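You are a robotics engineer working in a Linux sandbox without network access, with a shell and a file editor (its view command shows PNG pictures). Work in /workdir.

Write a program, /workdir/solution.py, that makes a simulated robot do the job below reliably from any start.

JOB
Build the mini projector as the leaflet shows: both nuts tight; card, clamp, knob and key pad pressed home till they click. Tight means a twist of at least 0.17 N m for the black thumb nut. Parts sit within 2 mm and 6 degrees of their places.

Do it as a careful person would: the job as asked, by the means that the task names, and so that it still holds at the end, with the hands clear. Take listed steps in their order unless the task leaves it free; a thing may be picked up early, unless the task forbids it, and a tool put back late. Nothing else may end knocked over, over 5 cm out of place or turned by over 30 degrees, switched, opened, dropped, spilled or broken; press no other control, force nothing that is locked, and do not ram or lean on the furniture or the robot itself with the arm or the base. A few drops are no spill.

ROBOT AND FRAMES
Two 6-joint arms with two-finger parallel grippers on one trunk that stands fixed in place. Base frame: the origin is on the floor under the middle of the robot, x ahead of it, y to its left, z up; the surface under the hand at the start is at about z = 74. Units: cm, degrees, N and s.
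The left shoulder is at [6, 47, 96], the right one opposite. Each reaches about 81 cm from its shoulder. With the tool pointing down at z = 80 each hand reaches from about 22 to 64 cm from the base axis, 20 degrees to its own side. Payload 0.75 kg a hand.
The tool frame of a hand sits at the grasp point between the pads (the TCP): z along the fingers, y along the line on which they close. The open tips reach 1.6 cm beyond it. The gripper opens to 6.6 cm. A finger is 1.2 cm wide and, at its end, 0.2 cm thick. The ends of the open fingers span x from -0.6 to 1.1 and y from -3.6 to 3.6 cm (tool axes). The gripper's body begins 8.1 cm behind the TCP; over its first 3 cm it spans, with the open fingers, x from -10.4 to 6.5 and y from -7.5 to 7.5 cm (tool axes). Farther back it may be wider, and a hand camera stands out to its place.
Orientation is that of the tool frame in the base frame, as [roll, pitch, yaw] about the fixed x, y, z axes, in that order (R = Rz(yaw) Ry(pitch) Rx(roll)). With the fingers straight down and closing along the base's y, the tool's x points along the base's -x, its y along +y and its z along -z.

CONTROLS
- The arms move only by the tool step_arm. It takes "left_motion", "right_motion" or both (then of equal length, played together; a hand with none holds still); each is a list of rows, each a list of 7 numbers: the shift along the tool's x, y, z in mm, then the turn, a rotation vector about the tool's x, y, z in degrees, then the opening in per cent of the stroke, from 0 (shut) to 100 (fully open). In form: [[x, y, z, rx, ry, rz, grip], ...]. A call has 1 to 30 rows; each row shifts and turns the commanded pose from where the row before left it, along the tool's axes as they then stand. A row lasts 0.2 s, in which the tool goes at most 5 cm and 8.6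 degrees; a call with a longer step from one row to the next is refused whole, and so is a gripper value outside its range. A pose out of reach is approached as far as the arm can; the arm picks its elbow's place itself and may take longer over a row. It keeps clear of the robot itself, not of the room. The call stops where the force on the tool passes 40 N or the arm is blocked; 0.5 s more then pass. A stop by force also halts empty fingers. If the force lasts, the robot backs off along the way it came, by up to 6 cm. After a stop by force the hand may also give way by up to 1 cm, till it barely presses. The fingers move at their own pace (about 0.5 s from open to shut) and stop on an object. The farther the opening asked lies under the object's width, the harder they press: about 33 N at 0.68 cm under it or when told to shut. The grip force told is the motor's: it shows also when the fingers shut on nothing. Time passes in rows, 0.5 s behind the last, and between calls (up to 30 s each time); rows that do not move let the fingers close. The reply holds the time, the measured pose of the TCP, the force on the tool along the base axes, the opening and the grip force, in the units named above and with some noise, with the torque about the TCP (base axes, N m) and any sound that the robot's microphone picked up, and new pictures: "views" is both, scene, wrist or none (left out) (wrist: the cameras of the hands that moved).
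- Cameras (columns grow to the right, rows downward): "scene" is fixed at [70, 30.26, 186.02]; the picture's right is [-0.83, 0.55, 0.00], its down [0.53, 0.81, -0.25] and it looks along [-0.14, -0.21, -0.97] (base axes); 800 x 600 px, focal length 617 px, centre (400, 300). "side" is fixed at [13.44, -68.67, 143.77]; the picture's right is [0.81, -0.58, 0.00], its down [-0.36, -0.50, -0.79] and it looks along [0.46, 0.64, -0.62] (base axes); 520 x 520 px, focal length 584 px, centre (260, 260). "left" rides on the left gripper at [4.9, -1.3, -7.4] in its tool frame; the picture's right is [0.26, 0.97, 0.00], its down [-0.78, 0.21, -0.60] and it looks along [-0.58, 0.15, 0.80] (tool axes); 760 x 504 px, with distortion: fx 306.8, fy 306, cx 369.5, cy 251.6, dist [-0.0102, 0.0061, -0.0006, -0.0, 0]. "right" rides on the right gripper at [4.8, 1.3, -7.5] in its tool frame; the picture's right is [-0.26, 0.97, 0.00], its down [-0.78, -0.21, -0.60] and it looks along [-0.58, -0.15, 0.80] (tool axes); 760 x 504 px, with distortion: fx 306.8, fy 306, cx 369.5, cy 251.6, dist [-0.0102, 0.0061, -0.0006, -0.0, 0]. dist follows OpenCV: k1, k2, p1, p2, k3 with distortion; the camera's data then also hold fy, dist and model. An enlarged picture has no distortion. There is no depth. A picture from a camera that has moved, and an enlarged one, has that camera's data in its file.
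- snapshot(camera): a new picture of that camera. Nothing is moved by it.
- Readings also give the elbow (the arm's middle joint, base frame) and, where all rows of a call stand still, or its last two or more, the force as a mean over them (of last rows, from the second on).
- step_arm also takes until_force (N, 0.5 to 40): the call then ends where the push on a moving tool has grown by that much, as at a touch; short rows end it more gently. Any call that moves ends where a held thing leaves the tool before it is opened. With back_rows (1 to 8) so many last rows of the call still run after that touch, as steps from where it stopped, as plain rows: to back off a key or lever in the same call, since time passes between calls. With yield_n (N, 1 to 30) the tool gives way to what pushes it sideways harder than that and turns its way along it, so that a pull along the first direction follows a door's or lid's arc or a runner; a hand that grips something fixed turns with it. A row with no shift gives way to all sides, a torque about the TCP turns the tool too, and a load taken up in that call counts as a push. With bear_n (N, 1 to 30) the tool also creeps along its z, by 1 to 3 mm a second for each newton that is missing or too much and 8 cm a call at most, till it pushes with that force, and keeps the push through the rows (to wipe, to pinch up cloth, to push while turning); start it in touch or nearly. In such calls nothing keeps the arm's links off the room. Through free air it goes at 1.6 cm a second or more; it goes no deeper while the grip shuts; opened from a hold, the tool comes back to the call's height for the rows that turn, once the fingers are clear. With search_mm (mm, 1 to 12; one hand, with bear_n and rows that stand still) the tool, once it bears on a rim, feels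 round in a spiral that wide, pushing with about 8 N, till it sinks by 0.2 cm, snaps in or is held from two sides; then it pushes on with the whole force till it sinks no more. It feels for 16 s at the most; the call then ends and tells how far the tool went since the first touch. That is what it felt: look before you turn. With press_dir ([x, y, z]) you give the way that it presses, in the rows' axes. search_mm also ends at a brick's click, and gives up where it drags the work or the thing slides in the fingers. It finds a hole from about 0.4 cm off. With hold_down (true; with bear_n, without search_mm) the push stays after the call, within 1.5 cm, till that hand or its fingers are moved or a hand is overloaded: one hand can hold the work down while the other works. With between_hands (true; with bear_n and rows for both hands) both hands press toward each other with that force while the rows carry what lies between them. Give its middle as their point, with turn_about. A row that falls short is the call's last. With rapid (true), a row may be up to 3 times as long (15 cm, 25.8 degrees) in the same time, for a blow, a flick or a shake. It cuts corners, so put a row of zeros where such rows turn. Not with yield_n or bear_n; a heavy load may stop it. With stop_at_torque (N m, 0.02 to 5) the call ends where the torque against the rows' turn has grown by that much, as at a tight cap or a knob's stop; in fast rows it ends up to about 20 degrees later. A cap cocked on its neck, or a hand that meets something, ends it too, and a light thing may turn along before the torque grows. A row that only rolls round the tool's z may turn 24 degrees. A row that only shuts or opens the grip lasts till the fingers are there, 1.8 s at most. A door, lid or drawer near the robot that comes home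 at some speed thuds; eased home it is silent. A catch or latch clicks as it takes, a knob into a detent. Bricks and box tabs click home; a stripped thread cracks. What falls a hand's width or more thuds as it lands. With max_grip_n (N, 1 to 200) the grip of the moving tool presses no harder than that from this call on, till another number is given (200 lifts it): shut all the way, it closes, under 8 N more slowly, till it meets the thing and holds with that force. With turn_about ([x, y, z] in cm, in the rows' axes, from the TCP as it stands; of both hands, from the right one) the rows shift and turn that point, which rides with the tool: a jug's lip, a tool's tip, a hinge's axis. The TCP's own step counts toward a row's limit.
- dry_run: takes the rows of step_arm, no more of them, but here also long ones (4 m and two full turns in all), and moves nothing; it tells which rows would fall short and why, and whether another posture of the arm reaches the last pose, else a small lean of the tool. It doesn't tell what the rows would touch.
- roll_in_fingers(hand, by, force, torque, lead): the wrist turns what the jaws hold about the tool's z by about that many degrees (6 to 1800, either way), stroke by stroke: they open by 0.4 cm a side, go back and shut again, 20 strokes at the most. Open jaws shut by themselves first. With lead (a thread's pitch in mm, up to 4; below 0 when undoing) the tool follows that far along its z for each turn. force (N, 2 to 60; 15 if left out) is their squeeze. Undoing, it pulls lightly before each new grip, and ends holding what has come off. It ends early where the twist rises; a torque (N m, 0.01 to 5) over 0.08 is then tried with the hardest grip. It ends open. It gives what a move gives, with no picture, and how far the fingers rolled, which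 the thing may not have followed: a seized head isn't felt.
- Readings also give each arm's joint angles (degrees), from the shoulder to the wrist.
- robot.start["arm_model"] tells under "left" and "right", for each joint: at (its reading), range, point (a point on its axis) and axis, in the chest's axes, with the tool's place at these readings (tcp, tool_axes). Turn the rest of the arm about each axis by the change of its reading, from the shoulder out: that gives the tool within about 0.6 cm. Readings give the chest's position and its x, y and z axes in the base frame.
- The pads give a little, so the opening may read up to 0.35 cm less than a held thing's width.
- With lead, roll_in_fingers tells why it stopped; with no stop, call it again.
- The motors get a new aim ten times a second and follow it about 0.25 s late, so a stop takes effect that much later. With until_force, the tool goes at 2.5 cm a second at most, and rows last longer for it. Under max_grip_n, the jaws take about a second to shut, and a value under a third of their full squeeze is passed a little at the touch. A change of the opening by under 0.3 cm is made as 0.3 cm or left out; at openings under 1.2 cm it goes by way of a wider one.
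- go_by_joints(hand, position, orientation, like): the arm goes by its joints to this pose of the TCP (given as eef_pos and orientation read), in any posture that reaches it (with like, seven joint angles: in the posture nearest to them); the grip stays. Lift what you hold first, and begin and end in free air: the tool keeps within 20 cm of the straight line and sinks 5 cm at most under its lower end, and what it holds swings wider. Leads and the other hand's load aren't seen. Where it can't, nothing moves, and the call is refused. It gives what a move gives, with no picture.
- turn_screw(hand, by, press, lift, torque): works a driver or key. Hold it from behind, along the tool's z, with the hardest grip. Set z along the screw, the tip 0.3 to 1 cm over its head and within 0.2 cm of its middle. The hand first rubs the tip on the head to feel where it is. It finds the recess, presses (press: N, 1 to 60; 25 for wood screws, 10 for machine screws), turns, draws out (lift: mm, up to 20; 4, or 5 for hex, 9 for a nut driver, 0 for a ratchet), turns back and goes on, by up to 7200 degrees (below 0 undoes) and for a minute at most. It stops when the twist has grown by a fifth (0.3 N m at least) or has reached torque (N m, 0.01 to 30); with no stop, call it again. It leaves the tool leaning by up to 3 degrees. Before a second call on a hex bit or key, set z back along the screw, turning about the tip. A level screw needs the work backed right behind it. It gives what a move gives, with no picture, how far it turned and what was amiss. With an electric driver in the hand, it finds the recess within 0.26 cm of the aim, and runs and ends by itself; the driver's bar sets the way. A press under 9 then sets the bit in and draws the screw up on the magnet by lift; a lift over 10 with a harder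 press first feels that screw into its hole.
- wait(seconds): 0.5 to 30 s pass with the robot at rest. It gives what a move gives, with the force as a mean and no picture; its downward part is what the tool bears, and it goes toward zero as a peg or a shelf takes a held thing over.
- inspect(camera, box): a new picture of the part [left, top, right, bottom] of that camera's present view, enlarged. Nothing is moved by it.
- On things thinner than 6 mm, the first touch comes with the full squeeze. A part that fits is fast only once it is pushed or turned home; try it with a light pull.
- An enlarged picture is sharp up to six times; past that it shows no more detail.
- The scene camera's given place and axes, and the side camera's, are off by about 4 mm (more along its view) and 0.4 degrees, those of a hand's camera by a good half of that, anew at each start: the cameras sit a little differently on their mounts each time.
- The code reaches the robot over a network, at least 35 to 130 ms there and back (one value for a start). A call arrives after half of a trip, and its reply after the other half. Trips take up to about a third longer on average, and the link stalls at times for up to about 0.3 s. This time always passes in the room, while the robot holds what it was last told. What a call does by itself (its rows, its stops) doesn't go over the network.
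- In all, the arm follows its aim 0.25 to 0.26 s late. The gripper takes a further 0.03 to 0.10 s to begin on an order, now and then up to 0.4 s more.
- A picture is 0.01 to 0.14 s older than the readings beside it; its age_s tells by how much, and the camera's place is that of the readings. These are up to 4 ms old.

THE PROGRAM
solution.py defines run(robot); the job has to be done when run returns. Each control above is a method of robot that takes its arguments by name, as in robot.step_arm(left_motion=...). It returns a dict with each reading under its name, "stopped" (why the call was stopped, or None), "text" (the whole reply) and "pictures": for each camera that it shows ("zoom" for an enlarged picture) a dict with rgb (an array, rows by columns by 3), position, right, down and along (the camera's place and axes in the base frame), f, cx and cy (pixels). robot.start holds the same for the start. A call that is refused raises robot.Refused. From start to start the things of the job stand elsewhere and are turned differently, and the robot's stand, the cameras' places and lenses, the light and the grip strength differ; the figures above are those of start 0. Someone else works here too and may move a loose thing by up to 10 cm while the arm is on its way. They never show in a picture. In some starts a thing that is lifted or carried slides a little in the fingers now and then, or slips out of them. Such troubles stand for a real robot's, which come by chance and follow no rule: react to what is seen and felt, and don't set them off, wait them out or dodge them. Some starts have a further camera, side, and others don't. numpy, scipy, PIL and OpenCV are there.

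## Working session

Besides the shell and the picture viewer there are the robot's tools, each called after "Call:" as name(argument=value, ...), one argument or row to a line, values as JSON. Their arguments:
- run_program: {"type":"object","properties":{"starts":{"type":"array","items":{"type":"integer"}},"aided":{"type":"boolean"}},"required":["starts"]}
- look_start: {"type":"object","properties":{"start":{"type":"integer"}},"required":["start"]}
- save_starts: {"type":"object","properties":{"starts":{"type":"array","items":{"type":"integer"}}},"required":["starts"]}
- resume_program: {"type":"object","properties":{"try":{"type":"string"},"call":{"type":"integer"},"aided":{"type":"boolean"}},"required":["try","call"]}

Start 0 reads:
clock: 0.0
left_eef_pos: [46.49, 32.62, 100.47]
left_orientation: [179.7, -1.1, 179.8]
left_contact_force: [0.3, 0.7, -0.8]
left_wrist_torque: [-0.01, 0.01, -0.03]
left_opening: 6.61
left_gripper_force: 0.0
left_joint angles: [19.5, 15.0, 0.0, 80.7, 0.1, 85.4, 19.3]
left_elbow: [18.79, 42.49, 123.4]
right_eef_pos: [28.5, -4.21, 105.09]
right_orientation: [-178.8, -0.6, -179.6]
right_contact_force: [-0.4, -0.4, -0.5]
right_wrist_torque: [0.02, -0.01, 0.01]
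right_opening: 6.61
right_gripper_force: 0.0
right_joint angles: [62.3, 27.9, 0.0, 51.9, 0.0, 101.6, 61.8]
right_elbow: [15.02, -29.91, 119.71]
chest position: [-0.0, 0.01, 96.0]
chest axes: [[1.0, -0.0002, 0.0], [0.0002, 1.0, 0.0], [0.0, 0.0, 1.0]]
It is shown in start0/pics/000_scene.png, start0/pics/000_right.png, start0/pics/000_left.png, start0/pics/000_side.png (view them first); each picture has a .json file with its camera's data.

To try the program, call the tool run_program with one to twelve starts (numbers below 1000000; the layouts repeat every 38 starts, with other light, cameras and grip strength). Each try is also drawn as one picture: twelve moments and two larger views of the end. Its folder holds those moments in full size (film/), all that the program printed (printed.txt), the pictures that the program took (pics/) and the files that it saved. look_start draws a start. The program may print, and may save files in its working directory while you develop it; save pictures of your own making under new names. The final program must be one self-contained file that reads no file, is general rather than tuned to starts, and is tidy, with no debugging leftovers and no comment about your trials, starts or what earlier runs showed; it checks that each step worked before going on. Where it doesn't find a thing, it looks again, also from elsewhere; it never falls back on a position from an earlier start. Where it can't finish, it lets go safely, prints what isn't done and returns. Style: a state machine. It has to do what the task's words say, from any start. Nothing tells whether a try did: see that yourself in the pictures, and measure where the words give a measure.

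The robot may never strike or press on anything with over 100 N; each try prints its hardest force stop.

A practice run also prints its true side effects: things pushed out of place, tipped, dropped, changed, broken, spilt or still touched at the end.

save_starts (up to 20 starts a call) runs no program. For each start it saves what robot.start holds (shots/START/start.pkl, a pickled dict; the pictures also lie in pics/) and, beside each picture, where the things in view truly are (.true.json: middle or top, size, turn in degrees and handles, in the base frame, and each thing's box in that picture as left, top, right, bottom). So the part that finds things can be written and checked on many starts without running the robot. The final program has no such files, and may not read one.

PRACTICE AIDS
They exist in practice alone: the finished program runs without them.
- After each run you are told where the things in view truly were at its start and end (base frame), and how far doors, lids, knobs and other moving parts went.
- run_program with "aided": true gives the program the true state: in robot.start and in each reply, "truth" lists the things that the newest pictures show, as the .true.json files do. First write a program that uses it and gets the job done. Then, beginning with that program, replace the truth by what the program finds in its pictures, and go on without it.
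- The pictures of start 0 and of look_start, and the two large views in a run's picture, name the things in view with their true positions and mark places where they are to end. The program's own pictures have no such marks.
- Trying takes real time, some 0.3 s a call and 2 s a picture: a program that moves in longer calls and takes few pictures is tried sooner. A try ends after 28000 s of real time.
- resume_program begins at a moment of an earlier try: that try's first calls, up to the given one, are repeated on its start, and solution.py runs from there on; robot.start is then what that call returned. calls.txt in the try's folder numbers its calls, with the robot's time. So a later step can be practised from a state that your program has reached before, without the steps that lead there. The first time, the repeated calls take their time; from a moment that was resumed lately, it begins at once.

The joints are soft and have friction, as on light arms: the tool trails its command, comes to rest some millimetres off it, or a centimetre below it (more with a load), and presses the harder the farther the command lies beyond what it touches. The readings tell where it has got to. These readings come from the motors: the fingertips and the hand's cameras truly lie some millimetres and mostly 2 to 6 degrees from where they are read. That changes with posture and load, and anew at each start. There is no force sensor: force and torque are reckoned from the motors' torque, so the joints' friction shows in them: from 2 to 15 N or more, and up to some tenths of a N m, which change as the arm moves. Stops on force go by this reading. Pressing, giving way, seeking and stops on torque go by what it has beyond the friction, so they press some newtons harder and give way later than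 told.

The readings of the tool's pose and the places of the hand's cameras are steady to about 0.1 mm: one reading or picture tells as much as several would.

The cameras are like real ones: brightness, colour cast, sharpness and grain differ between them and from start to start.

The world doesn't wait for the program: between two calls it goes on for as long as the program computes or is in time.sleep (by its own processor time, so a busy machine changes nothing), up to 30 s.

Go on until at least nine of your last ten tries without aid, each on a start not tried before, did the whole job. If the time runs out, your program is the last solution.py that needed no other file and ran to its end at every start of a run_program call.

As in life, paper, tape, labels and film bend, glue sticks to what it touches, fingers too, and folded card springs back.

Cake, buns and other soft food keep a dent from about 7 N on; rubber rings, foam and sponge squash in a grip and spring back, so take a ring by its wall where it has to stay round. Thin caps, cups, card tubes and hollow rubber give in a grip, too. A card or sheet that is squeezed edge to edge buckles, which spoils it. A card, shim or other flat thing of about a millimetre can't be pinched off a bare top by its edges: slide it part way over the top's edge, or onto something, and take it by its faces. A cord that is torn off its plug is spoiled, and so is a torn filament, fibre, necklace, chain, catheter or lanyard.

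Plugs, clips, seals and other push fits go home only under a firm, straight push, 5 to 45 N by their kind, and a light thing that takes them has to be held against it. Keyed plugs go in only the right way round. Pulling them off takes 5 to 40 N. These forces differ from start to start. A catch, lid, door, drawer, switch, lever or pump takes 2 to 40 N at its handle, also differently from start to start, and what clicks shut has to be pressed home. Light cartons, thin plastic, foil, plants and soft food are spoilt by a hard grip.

```bash
cd /workdir && ls -laR . | head -50 && nproc && free -g && python3 -c "import cv2, numpy, scipy; print(cv2.__version__, numpy.__version__, scipy.__version__)"; python3 --version; pip list 2>/dev/null
```

```text
.:
total 16
drwxr-xr-x  4 agent agent 4096 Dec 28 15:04 .
drwxr-xr-x 22 root  root  4096 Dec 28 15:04 ..
drwxr-xr-x  2 agent agent 4096 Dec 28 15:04 pics
drwxr-xr-x  3 agent agent 4096 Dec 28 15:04 start0

./pics:
total 8
drwxr-xr-x 2 agent agent 4096 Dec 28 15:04 .
drwxr-xr-x 4 agent agent 4096 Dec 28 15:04 ..

./start0:
total 12
drwxr-xr-x 3 agent agent 4096 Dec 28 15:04 .
drwxr-xr-x 4 agent agent 4096 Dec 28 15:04 ..
drwxr-xr-x 2 agent agent 4096 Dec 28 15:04 pics

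./start0/pics:
total 2280
drwxr-xr-x 2 agent agent   4096 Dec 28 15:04 .
drwxr-xr-x 3 agent agent   4096 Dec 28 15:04 ..
-rw-r--r-- 1 agent agent    270 Jan  1  1970 000_left.json
-rw-r--r-- 1 agent agent 507830 Jan  1  1970 000_left.png
-rw-r--r-- 1 agent agent    273 Jan  1  1970 000_right.json
-rw-r--r-- 1 agent agent 564339 Jan  1  1970 000_right.png
-rw-r--r-- 1 agent agent    195 Jan  1  1970 000_scene.json
-rw-r--r-- 1 agent agent 779004 Jan  1  1970 000_scene.png
-rw-r--r-- 1 agent agent    196 Jan  1  1970 000_side.json
-rw-r--r-- 1 agent agent 453419 Jan  1  1970 000_side.png
2
               total        used        free      shared  buff/cache   available
Mem:               3           0           3           0           0           3
Swap:              0           0           0
4.12.0 2.3.5 1.16.1
Python 3.13.15
```

View /workdir/start0/pics/000_scene.png

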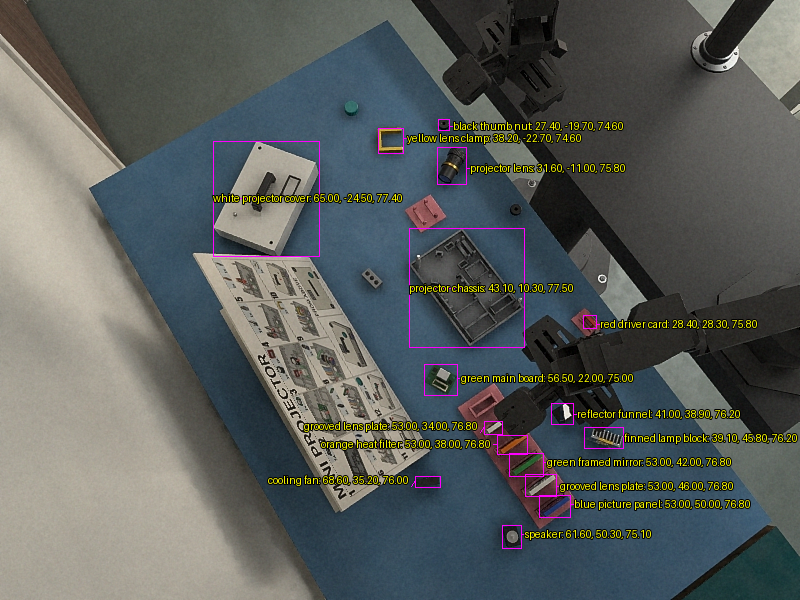

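View /workdir/start0/pics/000_right.png

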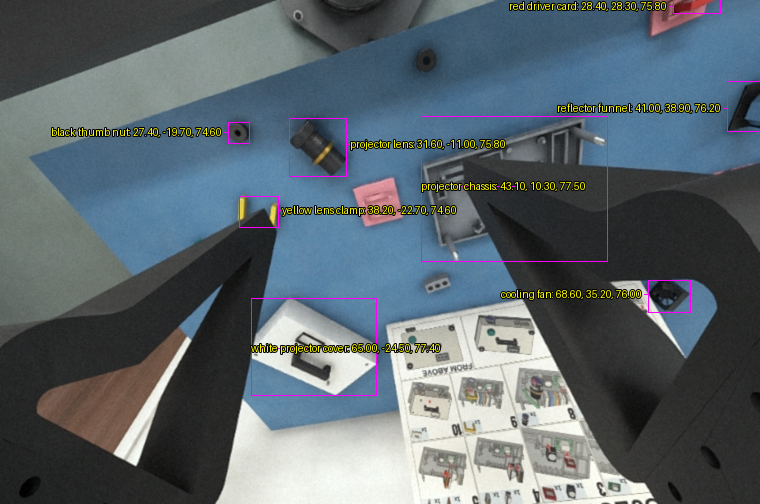

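View /workdir/start0/pics/000_left.png

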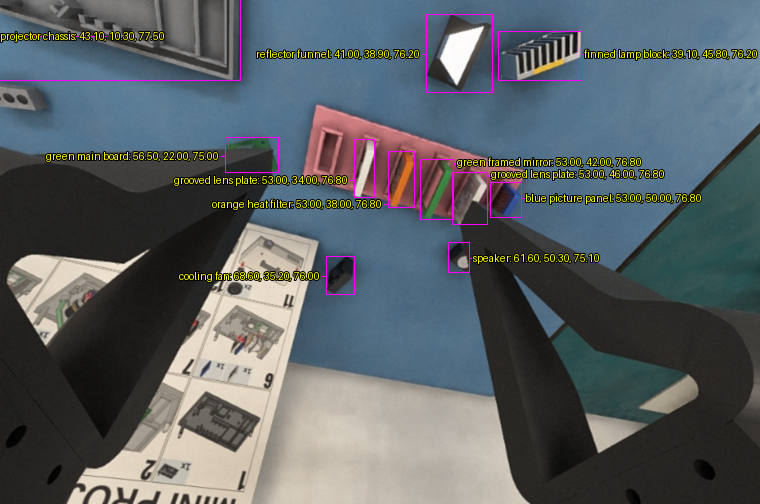

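View /workdir/start0/pics/000_side.png

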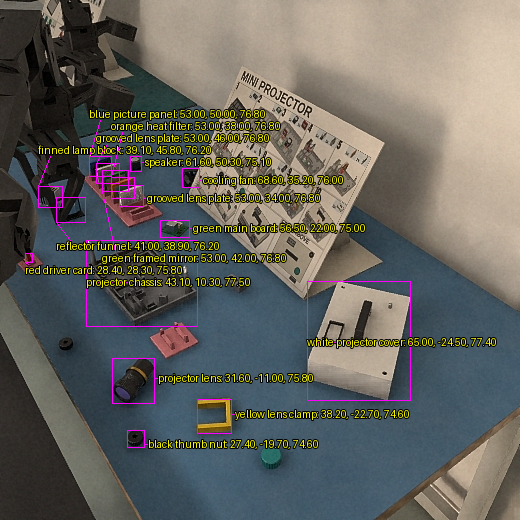

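Call:
save_starts(
  starts=[0,1,2,3,4,5,6,7,8,9,10,11,12,13,14,15,16,17,18,19],
)

```text
shots/0: start.pkl, pics/000_scene.true.json, pics/000_right.true.json, pics/000_left.true.json, pics/000_side.true.json
shots/1: start.pkl, pics/000_scene.true.json, pics/000_right.true.json, pics/000_left.true.json, pics/000_side.true.json
shots/2: start.pkl, pics/000_scene.true.json, pics/000_right.true.json, pics/000_left.true.json, pics/000_side.true.json
shots/3: start.pkl, pics/000_scene.true.json, pics/000_right.true.json, pics/000_left.true.json, pics/000_side.true.json
shots/4: start.pkl, pics/000_scene.true.json, pics/000_right.true.json, pics/000_left.true.json, pics/000_side.true.json
shots/5: start.pkl, pics/000_scene.true.json, pics/000_right.true.json, pics/000_left.true.json, pics/000_side.true.json
shots/6: start.pkl, pics/000_scene.true.json, pics/000_right.true.json, pics/000_left.true.json, pics/000_side.true.json
shots/7: start.pkl, pics/000_scene.true.json, pics/000_right.true.json, pics/000_left.true.json, pics/000_side.true.json
shots/8: start.pkl, pics/000_scene.true.json, pics/000_right.true.json, pics/000_left.true.json, pics/000_side.true.json
shots/9: start.pkl, pics/000_scene.true.json, pics/000_right.true.json, pics/000_left.true.json, pics/000_side.true.json
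shots/10: start.pkl, pics/000_scene.true.json, pics/000_right.true.json, pics/000_left.true.json, pics/000_side.true.json
shots/11: start.pkl, pics/000_scene.true.json, pics/000_right.true.json, pics/000_left.true.json, pics/000_side.true.json
shots/12: start.pkl, pics/000_scene.true.json, pics/000_right.true.json, pics/000_left.true.json, pics/000_side.true.json
shots/13: start.pkl, pics/000_scene.true.json, pics/000_right.true.json, pics/000_left.true.json, pics/000_side.true.json
shots/14: start.pkl, pics/000_scene.true.json, pics/000_right.true.json, pics/000_left.true.json, pics/000_side.true.json
shots/15: start.pkl, pics/000_scene.true.json, pics/000_right.true.json, pics/000_left.true.json, pics/000_side.true.json
shots/16: start.pkl, pics/000_scene.true.json, pics/000_right.true.json, pics/000_left.true.json, pics/000_side.true.json
shots/17: start.pkl, pics/000_scene.true.json, pics/000_right.true.json, pics/000_left.true.json, pics/000_side.true.json
shots/18: start.pkl, pics/000_scene.true.json, pics/000_right.true.json, pics/000_left.true.json, pics/000_side.true.json
shots/19: start.pkl, pics/000_scene.true.json, pics/000_right.true.json, pics/000_left.true.json, pics/000_side.true.json
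```

```bash
cd /workdir && cat start0/pics/*.json; echo; ls -R shots | head -40
```

```text
{"position": [41.89, 31.19, 107.97], "right": [-0.2534, 0.9673, 0.011], "down": [0.7881, 0.1998, 0.5822], "along": [0.561, 0.1562, -0.813], "f": 306.8, "cx": 369.5, "cy": 251.6, "fy": 306.0, "dist": [-0.0102, 0.0061, -0.0006, -0.0, 0], "model": "radial", "age_s": 0.025}{"position": [23.88, -2.76, 112.61], "right": [0.2487, 0.9683, -0.0226], "down": [0.7838, -0.1875, 0.592], "along": [0.569, -0.1649, -0.8056], "f": 306.8, "cx": 369.5, "cy": 251.6, "fy": 306.0, "dist": [-0.0102, 0.0061, -0.0006, -0.0, 0], "model": "radial", "age_s": 0.047}{"position": [70.0, 30.26, 186.02], "right": [-0.8334, 0.5527, 0.0], "down": [0.5346, 0.8061, -0.2537], "along": [-0.1402, -0.2115, -0.9673], "f": 616.7, "cx": 400.0, "cy": 300.0, "age_s": 0.019}{"position": [13.44, -68.67, 143.77], "right": [0.8132, -0.582, 0.0], "down": [-0.3595, -0.5024, -0.7863], "along": [0.4576, 0.6394, -0.6178], "f": 584.1, "cx": 260.0, "cy": 260.0, "age_s": 0.046}
shots:
0
1
10
11
12
13
14
15
16
17
18
19
2
3
4
5
6
7
8
9

shots/0:
pics
start.pkl

shots/0/pics:
000_left.json
000_left.png
000_left.true.json
000_right.json
000_right.png
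000_right.true.json
000_scene.json
000_scene.png
000_scene.true.json
000_side.json
000_side.png
000_side.true.json
```

```bash
cd /workdir; cat shots/0/pics/000_scene.true.json; echo; python3 -c "
import pickle
s=pickle.load(open('shots/0/start.pkl','rb'))
for k,v in s.items():
    if k=='pictures':
        for c,p in v.items(): print(c,{a:(b if a!='rgb' else b.shape) for a,b in p.items()})
    else: print(k,':',v)
"
```

```text
{"time_s": 0.0, "things": [{"name": "projector chassis", "centre": [43.1, 10.3, 77.5], "size": [19.0, 12.4, 7.1], "yaw": -88.0, "tilt": 0, "foot_top_z": [74.0, 81.1], "box": [409, 228, 524, 347]}, {"name": "finned lamp block", "centre": [39.1, 45.8, 76.2], "size": [2.0, 5.0, 4.4], "yaw": 37.0, "tilt": 0, "foot_top_z": [74.0, 78.4], "box": [584, 427, 623, 448]}, {"name": "reflector funnel", "centre": [41.0, 38.9, 76.2], "size": [2.6, 5.0, 4.4], "yaw": 87.0, "tilt": 0, "foot_top_z": [74.0, 78.4], "box": [551, 403, 573, 424]}, {"name": "grooved lens plate", "centre": [53.0, 46.0, 76.8], "size": [0.7, 5.0, 4.4], "yaw": -90.0, "tilt": 0, "foot_top_z": [74.6, 79.0], "box": [525, 474, 556, 496]}, {"name": "orange heat filter", "centre": [53.0, 38.0, 76.8], "size": [0.7, 5.0, 4.4], "yaw": -90.0, "tilt": 0, "foot_top_z": [74.6, 79.0], "box": [497, 435, 527, 454]}, {"name": "blue picture panel", "centre": [53.0, 50.0, 76.8], "size": [0.7, 5.0, 4.4], "yaw": -90.0, "tilt": 0, "foot_top_z": [74.6, 79.0], "box": [539, 495, 570, 517]}, {"name": "grooved lens plate", "centre": [53.0, 34.0, 76.8], "size": [0.7, 5.0, 4.4], "yaw": -90.0, "tilt": 0, "foot_top_z": [74.6, 79.0], "box": [484, 421, 502, 434]}, {"name": "green framed mirror", "centre": [53.0, 42.0, 76.8], "size": [0.7, 5.6, 4.4], "yaw": -90.0, "tilt": 0, "foot_top_z": [74.6, 79.0], "box": [509, 453, 543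, 476]}, {"name": "cooling fan", "centre": [68.6, 35.2, 76.0], "size": [1.2, 4.0, 4.0], "yaw": -115.0, "tilt": 0, "foot_top_z": [74.0, 78.0], "box": [415, 476, 440, 487]}, {"name": "green main board", "centre": [56.5, 22.0, 75.0], "size": [4.8, 3.8, 2.0], "yaw": -63.0, "tilt": 0, "foot_top_z": [74.0, 76.0], "box": [424, 364, 457, 395]}, {"name": "speaker", "centre": [61.6, 50.3, 75.1], "size": [2.2, 3.0, 2.2], "yaw": 159.0, "tilt": 0, "foot_top_z": [74.0, 76.2], "box": [502, 525, 521, 548]}, {"name": "projector lens", "centre": [31.6, -11.0, 75.8], "size": [3.5, 6.2, 3.5], "yaw": -60.0, "tilt": 0, "foot_top_z": [74.0, 77.5], "box": [437, 147, 466, 184]}, {"name": "white projector cover", "centre": [65.0, -24.5, 77.4], "size": [19.0, 12.4, 6.9], "yaw": 35.0, "tilt": 0, "foot_top_z": [74.0, 80.9], "box": [213, 141, 319, 256]}, {"name": "red driver card", "centre": [28.4, 28.3, 75.8], "size": [2.2, 0.6, 2.6], "yaw": -84.0, "tilt": 0, "foot_top_z": [74.5, 77.1], "box": [583, 315, 596, 328]}, {"name": "yellow lens clamp", "centre": [38.2, -22.7, 74.6], "size": [4.8, 1.2, 4.8], "yaw": 59.0, "tilt": 90, "foot_top_z": [74.0, 75.2], "box": [378, 128, 403, 153]}, {"name": "black thumb nut", "centre": [27.4, -19.7, 74.6], "size": [2.2, 2.2, 1.2], "yaw": 54.0, "tilt": 0, "foot_top_z": [74.0, 75.2], "box": [438, 119, 449, 130]}]}
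stopped : None
text : clock: 0.0
left_eef_pos: [46.49, 32.62, 100.47]
left_orientation: [179.7, -1.1, 179.8]
left_contact_force: [0.3, 0.7, -0.8]
left_wrist_torque: [-0.01, 0.01, -0.03]
left_opening: 6.61
left_gripper_force: 0.0
left_joint angles: [19.5, 15.0, 0.0, 80.7, 0.1, 85.4, 19.3]
left_elbow: [18.79, 42.49, 123.4]
right_eef_pos: [28.5, -4.21, 105.09]
right_orientation: [-178.8, -0.6, -179.6]
right_contact_force: [-0.4, -0.4, -0.5]
right_wrist_torque: [0.02, -0.01, 0.01]
right_opening: 6.61
right_gripper_force: 0.0
right_joint angles: [62.3, 27.9, 0.0, 51.9, 0.0, 101.6, 61.8]
right_elbow: [15.02, -29.91, 119.71]
chest position: [-0.0, 0.01, 96.0]
chest axes: [[1.0, -0.0002, 0.0], [0.0002, 1.0, 0.0], [0.0, 0.0, 1.0]]
clock : 0.0
left_eef_pos : [46.49, 32.62, 100.47]
left_orientation : [179.7, -1.1, 179.8]
left_contact_force : [0.3, 0.7, -0.8]
left_wrist_torque : [-0.01, 0.01, -0.03]
left_opening : 6.61
left_gripper_force : 0.0
left_joint angles : [19.5, 15.0, 0.0, 80.7, 0.1, 85.4, 19.3]
left_elbow : [18.79, 42.49, 123.4]
right_eef_pos : [28.5, -4.21, 105.09]
right_orientation : [-178.8, -0.6, -179.6]
right_contact_force : [-0.4, -0.4, -0.5]
right_wrist_torque : [0.02, -0.01, 0.01]
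right_opening : 6.61
right_gripper_force : 0.0
right_joint angles : [62.3, 27.9, 0.0, 51.9, 0.0, 101.6, 61.8]
right_elbow : [15.02, -29.91, 119.71]
chest position : [-0.0, 0.01, 96.0]
chest axes : [[1.0, -0.0002, 0.0], [0.0002, 1.0, 0.0], [0.0, 0.0, 1.0]]
scene {'position': array([ 70.  ,  30.26, 186.02]), 'right': array([-0.8334,  0.5527,  0.    ]), 'down': array([ 0.5346,  0.8061, -0.2537]), 'along': array([-0.1402, -0.2115, -0.9673]), 'f': 616.7, 'cx': 400.0, 'cy': 300.0, 'age_s': 0.019, 'rgb': (600, 800, 3)}
right {'position': array([ 23.88,  -2.76, 112.61]), 'right': array([ 0.2487,  0.9683, -0.0226]), 'down': array([ 0.7838, -0.1875,  0.592 ]), 'along': array([ 0.569 , -0.1649, -0.8056]), 'f': 306.8, 'cx': 369.5, 'cy': 251.6, 'fy': 306.0, 'dist': array([-0.0102,  0.0061, -0.0006, -0.    ,  0.    ]), 'model': 'radial', 'age_s': 0.047, 'rgb': (504, 760, 3)}
left {'position': array([ 41.89,  31.19, 107.97]), 'right': array([-0.2534,  0.9673,  0.011 ]), 'down': array([0.7881, 0.1998, 0.5822]), 'along': array([ 0.561 ,  0.1562, -0.813 ]), 'f': 306.8, 'cx': 369.5, 'cy': 251.6, 'fy': 306.0, 'dist': array([-0.0102,  0.0061, -0.0006, -0.    ,  0.    ]), 'model': 'radial', 'age_s': 0.025, 'rgb': (504, 760, 3)}
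side {'position': array([ 13.44, -68.67, 143.77]), 'right': array([ 0.8132, -0.582 ,  0.    ]), 'down': array([-0.3595, -0.5024, -0.7863]), 'along': array([ 0.4576,  0.6394, -0.6178]), 'f': 584.1, 'cx': 260.0, 'cy': 260.0, 'age_s': 0.046, 'rgb': (520, 520, 3)}
arm_model : {'left': {'at': [19.52, 15.0, 0.0, 80.75, 0.07, 85.45, 19.28], 'range': [[-175.0, 175.0], [-104.0, 70.0], [0.0, 0.0], [2.0, 178.0], [-175.0, 175.0], [-105.0, 126.0], [-175.0, 175.0]], 'point': [[6.0, 47.0, -4.8], [6.0, 47.0, 0.0], [6.0, 47.0, 0.0], [18.74, 42.48, 27.44], [37.5, 35.83, 25.43], [46.88, 32.51, 24.43], [46.66, 32.57, 13.96]], 'axis': [[0.0, 0.0, -1.0], [0.3342, 0.9425, 0.0], [0.0, 0.0, 0.0], [0.3342, 0.9425, 0.0], [-0.9378, 0.3325, 0.1002], [0.334, 0.9426, -0.0012], [0.0201, -0.0058, 0.9998]], 'slides': [False, False, False, False, False, False, False], 'tcp': [46.48, 32.62, 4.46], 'tool_axes': [[-0.9998, 0.0032, 0.0193], [0.0033, 1.0, 0.0058], [-0.0193, 0.0058, -0.9998]]}, 'right': {'at': [62.28, 27.9, 0.0, 51.89, 0.01, 101.56, 61.84], 'range': [[-175.0, 175.0], [-104.0, 70.0], [0.0, 0.0], [2.0, 178.0], [-175.0, 175.0], [-105.0, 126.0], [-175.0, 175.0]], 'point': [[6.0, -47.0, -4.81], [6.0, -47.0, 0.0], [6.0, -47.0, 0.0], [14.98, -29.91, 23.73], [24.14, -12.49, 27.27], [28.71, -3.78, 29.04], [28.6, -4.0, 18.57]], 'axis': [[0.0, 0.0, 1.0], [-0.8852, 0.4652, 0.0], [0.0, 0.0, 0.0], [-0.8852, 0.4652, 0.0], [0.4578, 0.8712, 0.1773], [-0.8852, 0.4652, 0.0002], [-0.0111, -0.0208, -0.9997]], 'slides': [False, False, False, False, False, False, False], 'tcp': [28.5, -4.19, 9.08], 'tool_axes': [[-0.9999, -0.0067, 0.0104], [-0.0069, 0.9998, -0.0207], [-0.0103, -0.0208, -0.9997]]}}
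```

Call:
save_starts(
  starts=[20,21,22,23,24,25,26,27,28,29,30,31,32,33,34,35,36,37,38,39],
)

```text
shots/20: start.pkl, pics/000_scene.true.json, pics/000_right.true.json, pics/000_left.true.json, pics/000_side.true.json
shots/21: start.pkl, pics/000_scene.true.json, pics/000_right.true.json, pics/000_left.true.json, pics/000_side.true.json
shots/22: start.pkl, pics/000_scene.true.json, pics/000_right.true.json, pics/000_left.true.json, pics/000_side.true.json
shots/23: start.pkl, pics/000_scene.true.json, pics/000_right.true.json, pics/000_left.true.json, pics/000_side.true.json
shots/24: start.pkl, pics/000_scene.true.json, pics/000_right.true.json, pics/000_left.true.json, pics/000_side.true.json
shots/25: start.pkl, pics/000_scene.true.json, pics/000_right.true.json, pics/000_left.true.json, pics/000_side.true.json
shots/26: start.pkl, pics/000_scene.true.json, pics/000_right.true.json, pics/000_left.true.json, pics/000_side.true.json
shots/27: start.pkl, pics/000_scene.true.json, pics/000_right.true.json, pics/000_left.true.json, pics/000_side.true.json
shots/28: start.pkl, pics/000_scene.true.json, pics/000_right.true.json, pics/000_left.true.json, pics/000_side.true.json
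shots/29: start.pkl, pics/000_scene.true.json, pics/000_right.true.json, pics/000_left.true.json, pics/000_side.true.json
shots/30: start.pkl, pics/000_scene.true.json, pics/000_right.true.json, pics/000_left.true.json, pics/000_side.true.json
shots/31: start.pkl, pics/000_scene.true.json, pics/000_right.true.json, pics/000_left.true.json, pics/000_side.true.json
shots/32: start.pkl, pics/000_scene.true.json, pics/000_right.true.json, pics/000_left.true.json, pics/000_side.true.json
shots/33: start.pkl, pics/000_scene.true.json, pics/000_right.true.json, pics/000_left.true.json, pics/000_side.true.json
shots/34: start.pkl, pics/000_scene.true.json, pics/000_right.true.json, pics/000_left.true.json, pics/000_side.true.json
shots/35: start.pkl, pics/000_scene.true.json, pics/000_right.true.json, pics/000_left.true.json, pics/000_side.true.json
shots/36: start.pkl, pics/000_scene.true.json, pics/000_right.true.json, pics/000_left.true.json, pics/000_side.true.json
shots/37: start.pkl, pics/000_scene.true.json, pics/000_right.true.json, pics/000_left.true.json, pics/000_side.true.json
shots/38: start.pkl, pics/000_scene.true.json, pics/000_right.true.json, pics/000_left.true.json, pics/000_side.true.json
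shots/39: start.pkl, pics/000_scene.true.json, pics/000_right.true.json, pics/000_left.true.json, pics/000_side.true.json
```

```bash
cd /workdir
python3 -c "
import pickle,json,glob
import numpy as np
for s in range(40):
    d=pickle.load(open(f'shots/{s}/start.pkl','rb'))
    th={}
    for f in glob.glob(f'shots/{s}/pics/*.true.json'):
        for t in json.load(open(f))['things']:
            th[(t['name'],tuple(t['centre']))]=t
    c=[t for t in th.values() if t['name']=='projector chassis'][0]
    cv=[t for t in th.values() if t['name']=='white projector cover'][0]
    print(s,len(th),list(d['pictures']),c['centre'],c['size'],c['yaw'],cv['centre'],cv['yaw'],d['pictures']['scene']['position'],d['pictures']['scene']['f'],d['chest position'])
"
python3 -c "
import cv2,numpy as np
ims=[cv2.imread(f'/workdir/shots/{s}/pics/000_scene.png') for s in range(1,5)]
cv2.imwrite('/tmp/a.png',np.vstack([np.hstack(ims[:2]),np.hstack(ims[2:])]))
"
```

```text
0 16 ['scene', 'right', 'left', 'side'] [43.1, 10.3, 77.5] [19.0, 12.4, 7.1] -88.0 [65.0, -24.5, 77.4] 35.0 [ 70.    30.26 186.02] 616.7 [-0.0, 0.01, 96.0]
1 16 ['scene', 'right', 'left', 'side'] [31.9, 19.1, 77.5] [19.0, 12.4, 7.1] -86.0 [49.2, -12.0, 77.4] 93.0 [-11.47   1.99 211.08] 824.2 [-0.0, 0.01, 96.01]
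2 16 ['scene', 'right', 'left', 'side'] [44.9, 6.0, 77.5] [19.0, 12.4, 7.1] -93.0 [56.8, -33.1, 77.4] -20.0 [ 16.84  18.75 189.02] 664.4 [0.01, 0.01, 96.0]
3 16 ['scene', 'right', 'left', 'side'] [40.0, 13.0, 77.5] [19.0, 12.4, 7.1] -90.0 [47.3, -21.4, 77.4] 151.0 [ 34.06 -11.84 181.42] 516.8 [-0.01, 0.0, 95.99]
4 16 ['scene', 'right', 'left', 'side'] [48.7, 4.2, 77.5] [19.0, 12.4, 7.1] -162.0 [51.5, -29.4, 77.4] 167.0 [ 43.16  36.6  218.76] 797.9 [-0.01, -0.0, 96.01]
5 16 ['scene', 'right', 'left', 'side'] [44.6, 11.3, 77.5] [19.0, 12.4, 7.1] 85.0 [54.4, -30.3, 77.4] 87.0 [  9.29  21.01 183.2 ] 731.4 [0.01, 0.01, 96.0]
6 16 ['scene', 'right', 'left', 'side'] [51.4, 0.2, 77.5] [19.0, 12.4, 7.1] -89.0 [62.3, -27.1, 77.4] -74.0 [ 27.52  23.37 184.01] 654.4 [0.03, -0.01, 96.02]
7 16 ['scene', 'right', 'left', 'side'] [53.7, 12.5, 77.5] [19.0, 12.4, 7.1] -1.0 [65.1, -32.2, 77.4] 163.0 [ 29.33   5.96 193.23] 595.2 [0.0, 0.0, 95.99]
8 16 ['scene', 'right', 'left', 'side'] [47.0, 2.7, 77.5] [19.0, 12.4, 7.1] -54.0 [52.6, -27.8, 77.4] 167.0 [ -0.32  25.02 216.13] 824.2 [-0.02, -0.01, 95.99]
9 16 ['scene', 'right', 'left', 'side'] [47.2, 16.1, 77.5] [19.0, 12.4, 7.1] -1.0 [58.2, -17.7, 77.4] -81.0 [ 67.65  -1.19 179.23] 665.1 [0.0, -0.01, 96.0]
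10 16 ['scene', 'right', 'left', 'side'] [37.2, 12.6, 77.5] [19.0, 12.4, 7.1] 173.0 [51.9, -22.8, 77.4] -67.0 [ -8.99 -10.18 214.72] 824.2 [0.0, 0.0, 96.0]
11 16 ['scene', 'right', 'left', 'side'] [49.8, 12.9, 77.5] [19.0, 12.4, 7.1] 1.0 [62.4, -23.9, 77.4] -77.0 [ 77.3   35.49 181.46] 722.1 [0.01, 0.01, 96.0]
12 16 ['scene', 'right', 'left', 'side'] [51.2, -0.2, 77.5] [19.0, 12.4, 7.1] 171.0 [60.8, -31.1, 77.4] -41.0 [ 64.92  -1.85 187.02] 768.2 [0.01, 0.01, 96.0]
13 16 ['scene', 'right', 'left', 'side'] [51.7, -2.3, 77.5] [19.0, 12.4, 7.1] -176.0 [61.6, -24.7, 77.4] -95.0 [  0.47   9.97 207.49] 824.2 [-0.01, 0.01, 95.99]
14 16 ['scene', 'right', 'left', 'side'] [42.5, 1.0, 77.5] [19.0, 12.4, 7.1] 96.0 [51.7, -37.0, 77.4] 51.0 [ -7.95  -4.19 216.52] 824.2 [0.01, 0.01, 96.01]
15 16 ['scene', 'right', 'left', 'side'] [45.0, 3.0, 77.5] [19.0, 12.4, 7.1] -90.0 [50.8, -31.5, 77.4] -175.0 [ 64.04  25.58 218.81] 818.7 [0.0, -0.01, 95.99]
16 16 ['scene', 'right', 'left', 'side'] [41.2, -10.3, 77.5] [19.0, 12.4, 7.1] 178.0 [58.8, -30.5, 77.4] -88.0 [ 27.63 -11.09 182.89] 662.3 [0.0, 0.03, 95.98]
17 16 ['scene', 'right', 'left', 'side'] [48.6, -6.7, 77.5] [19.0, 12.4, 7.1] -177.0 [66.9, -30.3, 77.4] -80.0 [ 63.87   0.75 185.67] 722.3 [0.0, -0.0, 95.98]
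18 16 ['scene', 'right', 'left', 'side'] [51.2, 4.7, 77.5] [19.0, 12.4, 7.1] -98.0 [69.5, -30.4, 77.4] 52.0 [ 27.3  -36.18 185.08] 708.2 [-0.01, -0.01, 95.99]
19 16 ['scene', 'right', 'left', 'side'] [38.7, 10.9, 77.5] [19.0, 12.4, 7.1] -94.0 [49.5, -29.6, 77.4] -98.0 [ -3.98  26.53 221.35] 824.2 [-0.0, 0.0, 95.99]
20 16 ['scene', 'right', 'left', 'side'] [38.3, 8.5, 77.5] [19.0, 12.4, 7.1] -88.0 [49.1, -24.4, 77.4] 177.0 [  2.39  43.27 209.77] 824.2 [-0.01, -0.01, 96.0]
21 16 ['scene', 'right', 'left', 'side'] [29.5, 13.7, 77.5] [19.0, 12.4, 7.1] -4.0 [47.8, -14.1, 77.4] -86.0 [-2.6400e+00 -1.0000e-01  1.8456e+02] 768.7 [0.01, 0.01, 96.01]
22 16 ['scene', 'right', 'left', 'side'] [36.8, -0.9, 77.5] [19.0, 12.4, 7.1] -102.0 [50.7, -31.5, 77.4] -69.0 [ 19.65  -6.98 183.42] 799.1 [-0.0, 0.02, 96.01]
23 16 ['scene', 'right', 'left', 'side'] [27.5, 6.3, 77.5] [19.0, 12.4, 7.1] -63.0 [44.5, -27.7, 77.4] 176.0 [3.1600e+00 6.0000e-02 1.8425e+02] 732.1 [0.0, -0.02, 96.0]
24 16 ['scene', 'right', 'left', 'side'] [58.3, 4.6, 77.5] [19.0, 12.4, 7.1] -172.0 [59.8, -15.7, 77.4] -93.0 [ 56.64   4.1  183.89] 630.6 [-0.02, -0.0, 95.99]
25 16 ['scene', 'right', 'left', 'side'] [40.0, 10.2, 77.5] [19.0, 12.4, 7.1] -72.0 [69.2, -22.8, 77.4] 104.0 [ 10.71  56.09 221.5 ] 803.8 [-0.0, 0.0, 96.01]
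26 16 ['scene', 'right', 'left', 'side'] [43.8, 2.0, 77.5] [19.0, 12.4, 7.1] 94.0 [45.9, -21.2, 77.4] -82.0 [ 48.15  16.27 224.47] 824.2 [0.01, -0.01, 96.02]
27 16 ['scene', 'right', 'left', 'side'] [26.1, 10.9, 77.5] [19.0, 12.4, 7.1] -106.0 [40.6, -29.8, 77.4] 90.0 [ 43.07   4.41 222.87] 824.2 [0.01, 0.02, 96.0]
28 16 ['scene', 'right', 'left', 'side'] [39.8, -1.2, 77.5] [19.0, 12.4, 7.1] -96.0 [57.1, -23.8, 77.4] -87.0 [ -1.94   1.92 211.73] 824.2 [-0.0, -0.0, 95.99]
29 16 ['scene', 'right', 'left', 'side'] [49.5, -3.9, 77.5] [19.0, 12.4, 7.1] -156.0 [48.0, -32.4, 77.4] -89.0 [ 61.57  15.7  184.42] 680.8 [0.02, -0.01, 96.01]
30 16 ['scene', 'right', 'left', 'side'] [43.4, -0.3, 77.5] [19.0, 12.4, 7.1] -92.0 [54.9, -23.4, 77.4] -95.0 [ 65.97   9.59 194.12] 756.1 [0.0, -0.0, 96.0]
31 16 ['scene', 'right', 'left', 'side'] [36.0, 14.3, 77.5] [19.0, 12.4, 7.1] 175.0 [62.0, -22.2, 77.4] -105.0 [ 16.   -16.19 188.58] 661.0 [0.01, -0.01, 96.0]
32 16 ['scene', 'right', 'left', 'side'] [46.0, 14.6, 77.5] [19.0, 12.4, 7.1] -91.0 [65.4, -20.8, 77.4] 80.0 [ 19.89  34.07 187.14] 664.6 [-0.01, 0.01, 96.0]
33 16 ['scene', 'right', 'left', 'side'] [44.6, 18.8, 77.5] [19.0, 12.4, 7.1] -90.0 [60.0, -21.4, 77.4] -163.0 [ 20.61   0.78 186.29] 731.8 [0.0, -0.0, 95.99]
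34 16 ['scene', 'right', 'left', 'side'] [48.6, 5.5, 77.5] [19.0, 12.4, 7.1] 24.0 [45.6, -34.4, 77.4] 93.0 [  1.67  35.01 216.54] 754.4 [0.0, -0.01, 96.01]
35 16 ['scene', 'right', 'left', 'side'] [47.2, 1.9, 77.5] [19.0, 12.4, 7.1] -178.0 [52.9, -32.9, 77.4] -99.0 [ 76.3   -6.08 176.29] 695.3 [0.01, 0.01, 96.01]
36 16 ['scene', 'right', 'left', 'side'] [49.5, -1.1, 77.5] [19.0, 12.4, 7.1] -111.0 [64.8, -38.3, 77.4] 174.0 [ -5.42   0.59 219.19] 824.2 [-0.01, -0.0, 95.99]
37 16 ['scene', 'right', 'left', 'side'] [28.7, 11.0, 77.5] [19.0, 12.4, 7.1] 84.0 [49.8, -17.9, 77.4] -107.0 [ 60.9   32.45 182.6 ] 693.7 [-0.0, 0.01, 96.02]
38 16 ['scene', 'right', 'left', 'side'] [43.1, 10.3, 77.5] [19.0, 12.4, 7.1] -88.0 [65.0, -24.5, 77.4] 35.0 [  6.32  44.25 214.66] 824.2 [0.0, 0.0, 95.99]
39 16 ['scene', 'right', 'left', 'side'] [31.9, 19.1, 77.5] [19.0, 12.4, 7.1] -86.0 [49.2, -12.0, 77.4] 93.0 [ -7.16 -10.63 210.11] 824.2 [-0.01, -0.02, 96.0]
```

View /tmp/a.png

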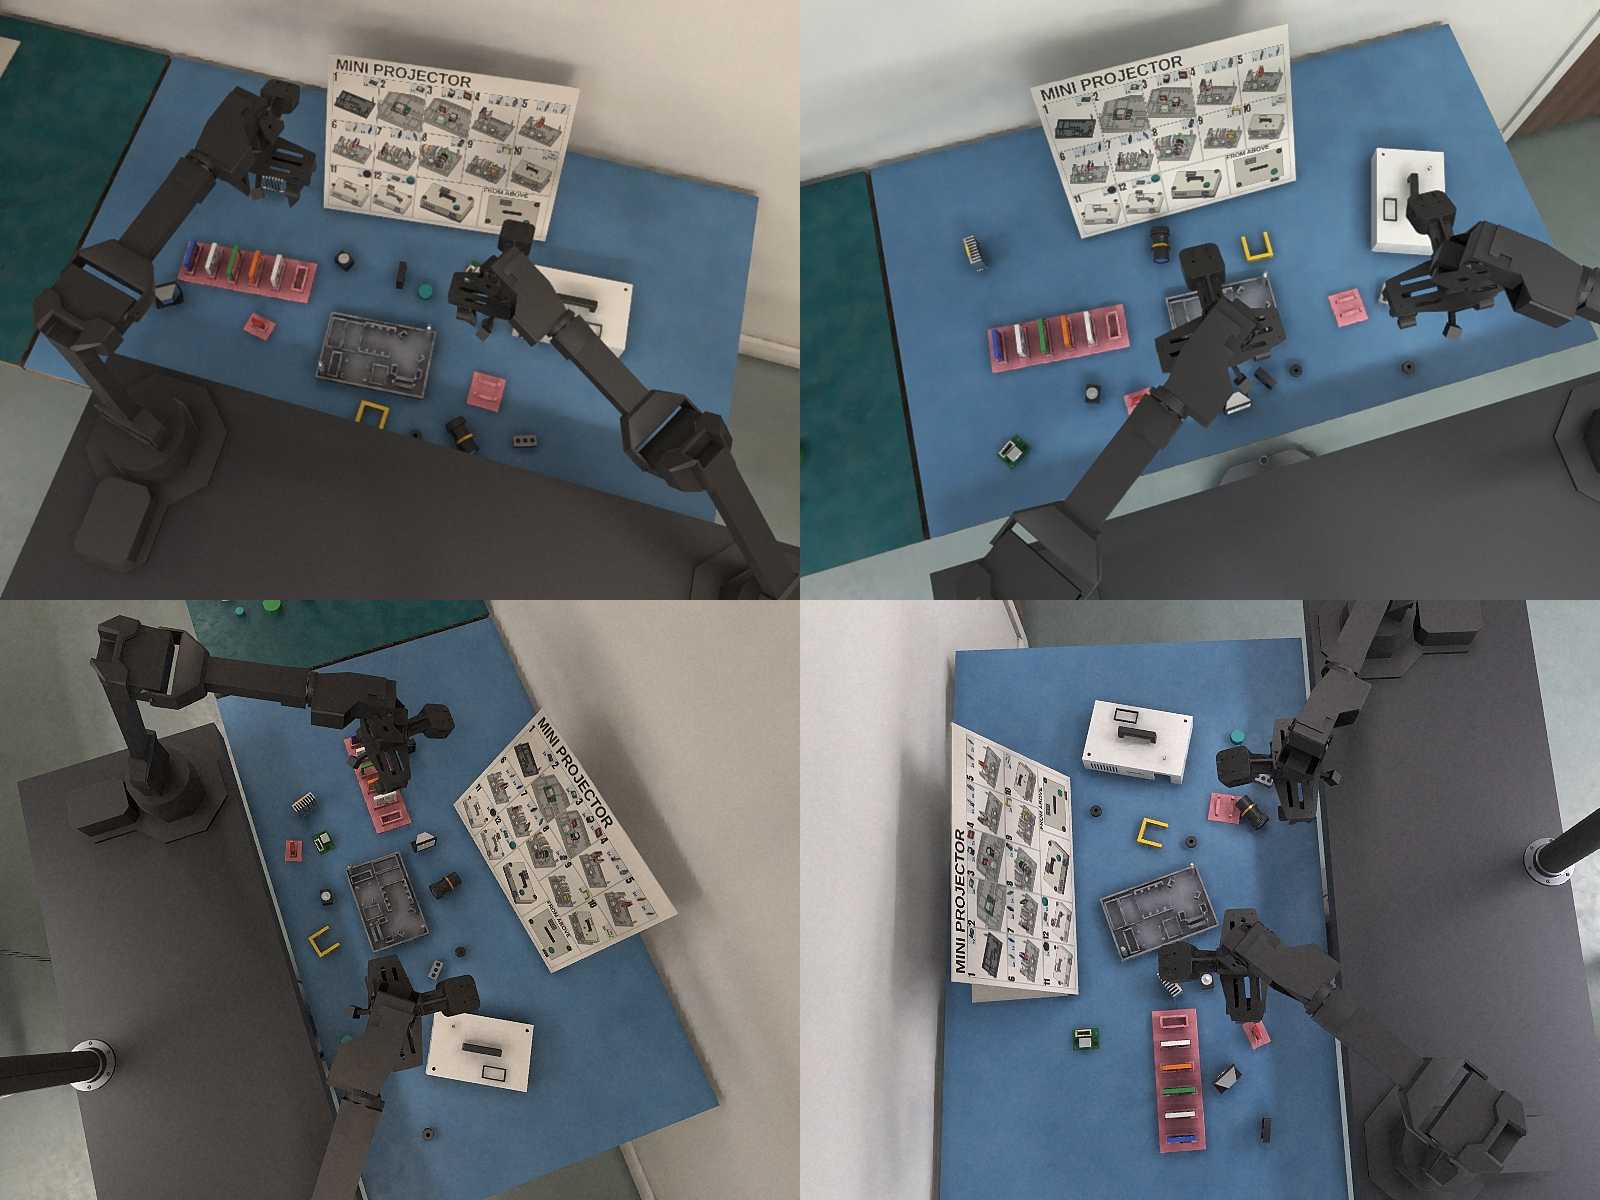

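```bash
cd /workdir; cat > solution.py <<'EOF'
import numpy as np, time, os
def run(robot):
    print(os.getcwd(), [m for m in dir(robot) if not m.startswith('_')])
    print(robot.start.get('truth'))
    boxes=[[325,55,455,152],[445,65,575,162],[320,115,450,212],[440,135,570,232],[305,300,445,405],[175,225,320,333],[230,290,310,350],[440,360,560,450],[320,235,450,332]]
    for b in boxes:
        t=time.time()
        r=robot.inspect(camera='scene',box=b)
        p=r['pictures']['zoom']
        print(b,time.time()-t,{k:(v if k!='rgb' else v.shape) for k,v in p.items()})
    print(r['text']); print(list(r))
    r=robot.inspect(camera='left',box=[200,100,500,300])
    p=r['pictures']['zoom']
    print({k:(v if k!='rgb' else v.shape) for k,v in p.items()})
    r=robot.inspect(camera='left',box=[0,0,760,504])
    p=r['pictures']['zoom']
    print({k:(v if k!='rgb' else v.shape) for k,v in p.items()})
    r=robot.inspect(camera='side',box=[200,200,300,300])
    p=r['pictures']['zoom']
    print({k:(v if k!='rgb' else v.shape) for k,v in p.items()})
EOF
```

```text
(no output)
```

Call:
run_program(
  starts=[1],
  aided=true,
)

```text
start 1: the program ran to its end; ended at 2 s after 12 calls; force stops 0; side effects: none; picture: runs/003_start1/film.png
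truly, at the start (base frame, cm): projector chassis middle [31.9, 19.1, 77.5], turned -86.0 degrees; finned lamp block middle [59.6, 47.8, 76.2], turned 2.0 degrees; reflector funnel middle [32.0, 58.1, 76.2], turned 31.0 degrees; grooved lens plate middle [40.5, 52.4, 76.8], turned -85.0 degrees; orange heat filter middle [41.2, 44.4, 76.8], turned -85.0 degrees; blue picture panel middle [40.2, 56.4, 76.8], turned -85.0 degrees; grooved lens plate middle [41.5, 40.4, 76.8], turned -85.0 degrees; green framed mirror middle [40.9, 48.4, 76.8], turned -85.0 degrees; cooling fan middle [47.4, 19.0, 76.0], turned -84.0 degrees; green main board middle [52.0, 6.2, 75.0], turned -17.0 degrees; speaker middle [47.7, 29.9, 75.1], turned -27.0 degrees; projector lens middle [21.8, 0.9, 75.8], turned 134.0 degrees; white projector cover middle [49.2, -12.0, 77.4], turned 93.0 degrees; red driver card middle [31.5, 40.7, 75.8], turned -101.0 degrees; yellow lens clamp middle [21.0, 16.7, 74.6], turned 89.0 degrees; black thumb nut middle [20.1, 8.7, 74.6], turned -101.0 degrees
truly, at the end (base frame, cm): projector chassis middle [31.9, 19.1, 77.5], turned -86.0 degrees; finned lamp block middle [59.6, 47.8, 76.2], turned 2.0 degrees; reflector funnel middle [32.0, 58.1, 76.2], turned 31.0 degrees; grooved lens plate middle [40.5, 52.4, 76.8], turned -85.0 degrees; orange heat filter middle [41.2, 44.4, 76.8], turned -85.0 degrees; blue picture panel middle [40.2, 56.4, 76.8], turned -85.0 degrees; grooved lens plate middle [41.5, 40.4, 76.8], turned -85.0 degrees; green framed mirror middle [40.9, 48.4, 76.8], turned -85.0 degrees; cooling fan middle [47.4, 19.0, 76.0], turned -84.0 degrees; green main board middle [52.0, 6.2, 75.0], turned -17.0 degrees; speaker middle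 [47.7, 29.9, 75.1], turned -27.0 degrees; projector lens middle [21.8, 0.9, 75.8], turned 134.0 degrees; white projector cover middle [49.2, -12.0, 77.4], turned 93.0 degrees; red driver card middle [31.5, 40.7, 75.8], turned -101.0 degrees; yellow lens clamp middle [21.0, 16.7, 74.6], turned 89.0 degrees; black thumb nut middle [20.1, 8.7, 74.6], turned -101.0 degrees
 array([ 0.365 ,  0.1053, -0.925 ]), 'f': 5072.3, 'cx': -246.2, 'cy': 1016.9, 'age_s': 0.029, 'rgb': (600, 800, 3)}
[305, 300, 445, 405] 0.5086147785186768 {'position': array([-11.47,   1.99, 211.08]), 'right': array([ 0.2771, -0.9608,  0.    ]), 'down': array([-0.8888, -0.2564, -0.3799]), 'along': array([ 0.365 ,  0.1053, -0.925 ]), 'f': 4710.0, 'cx': 542.9, 'cy': 0.0, 'age_s': 0.049, 'rgb': (600, 800, 3)}
[175, 225, 320, 333] 0.593921422958374 {'position': array([-11.47,   1.99, 211.08]), 'right': array([ 0.2771, -0.9608,  0.    ]), 'down': array([-0.8888, -0.2564, -0.3799]), 'along': array([ 0.365 ,  0.1053, -0.925 ]), 'f': 4547.5, 'cx': 1241.4, 'cy': 415.9, 'age_s': 0.019, 'rgb': (600, 800, 3)}
[230, 290, 310, 350] 0.4995298385620117 {'position': array([-11.47,   1.99, 211.08]), 'right': array([ 0.2771, -0.9608,  0.    ]), 'down': array([-0.8888, -0.2564, -0.3799]), 'along': array([ 0.365 ,  0.1053, -0.925 ]), 'f': 8242.4, 'cx': 1700.0, 'cy': 100.0, 'age_s': 0.026, 'rgb': (600, 800, 3)}
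[440, 360, 560, 450] 0.5056672096252441 {'position': array([-11.47,   1.99, 211.08]), 'right': array([ 0.2771, -0.9608,  0.    ]), 'down': array([-0.8888, -0.2564, -0.3799]), 'along': array([ 0.365 ,  0.1053, -0.925 ]), 'f': 5495.0, 'cx': -266.7, 'cy': -400.0, 'age_s': 0.023, 'rgb': (600, 800, 3)}
[320, 235, 450, 332] 0.5041720867156982 {'position': array([-11.47,   1.99, 211.08]), 'right': array([ 0.2771, -0.9608,  0.    ]), 'down': array([-0.8888, -0.2564, -0.3799]), 'along': array([ 0.365 ,  0.1053, -0.925 ]), 'f': 5072.3, 'cx': 492.3, 'cy': 401.5, 'age_s': 0.02, 'rgb': (600, 800, 3)}
6.15 times; it has an f, cx and cy of its own
['stopped', 'text', '6.15 times; it has an f, cx and cy of its own', 'truth', 'pictures']
{'position': array([ 37.78,  36.68, 112.68]), 'right': array([-0.2548,  0.967 ,  0.01  ]), 'down': array([0.7897, 0.202 , 0.5792]), 'along': array([ 0.5581,  0.1555, -0.8151]), 'f': 769.7, 'cx': 429.1, 'cy': 382.3, 'age_s': 0.021, 'rgb': (505, 760, 3)}
{'position': array([ 37.78,  36.68, 112.68]), 'right': array([-0.2548,  0.967 ,  0.01  ]), 'down': array([0.7897, 0.202 , 0.5792]), 'along': array([ 0.5581,  0.1555, -0.8151]), 'f': 305.1, 'cx': 370.0, 'cy': 251.4, 'age_s': 0.041, 'rgb': (505, 760, 3)}
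{'position': array([ 19.58,  86.66, 155.53]), 'right': array([-0.943 , -0.3327,  0.    ]), 'down': array([-0.2478,  0.7024, -0.6673]), 'along': array([ 0.222 , -0.6292, -0.7448]), 'f': 2651.3, 'cx': 312.0, 'cy': 312.0, 'age_s': 0.029, 'rgb': (520, 520, 3)}
```

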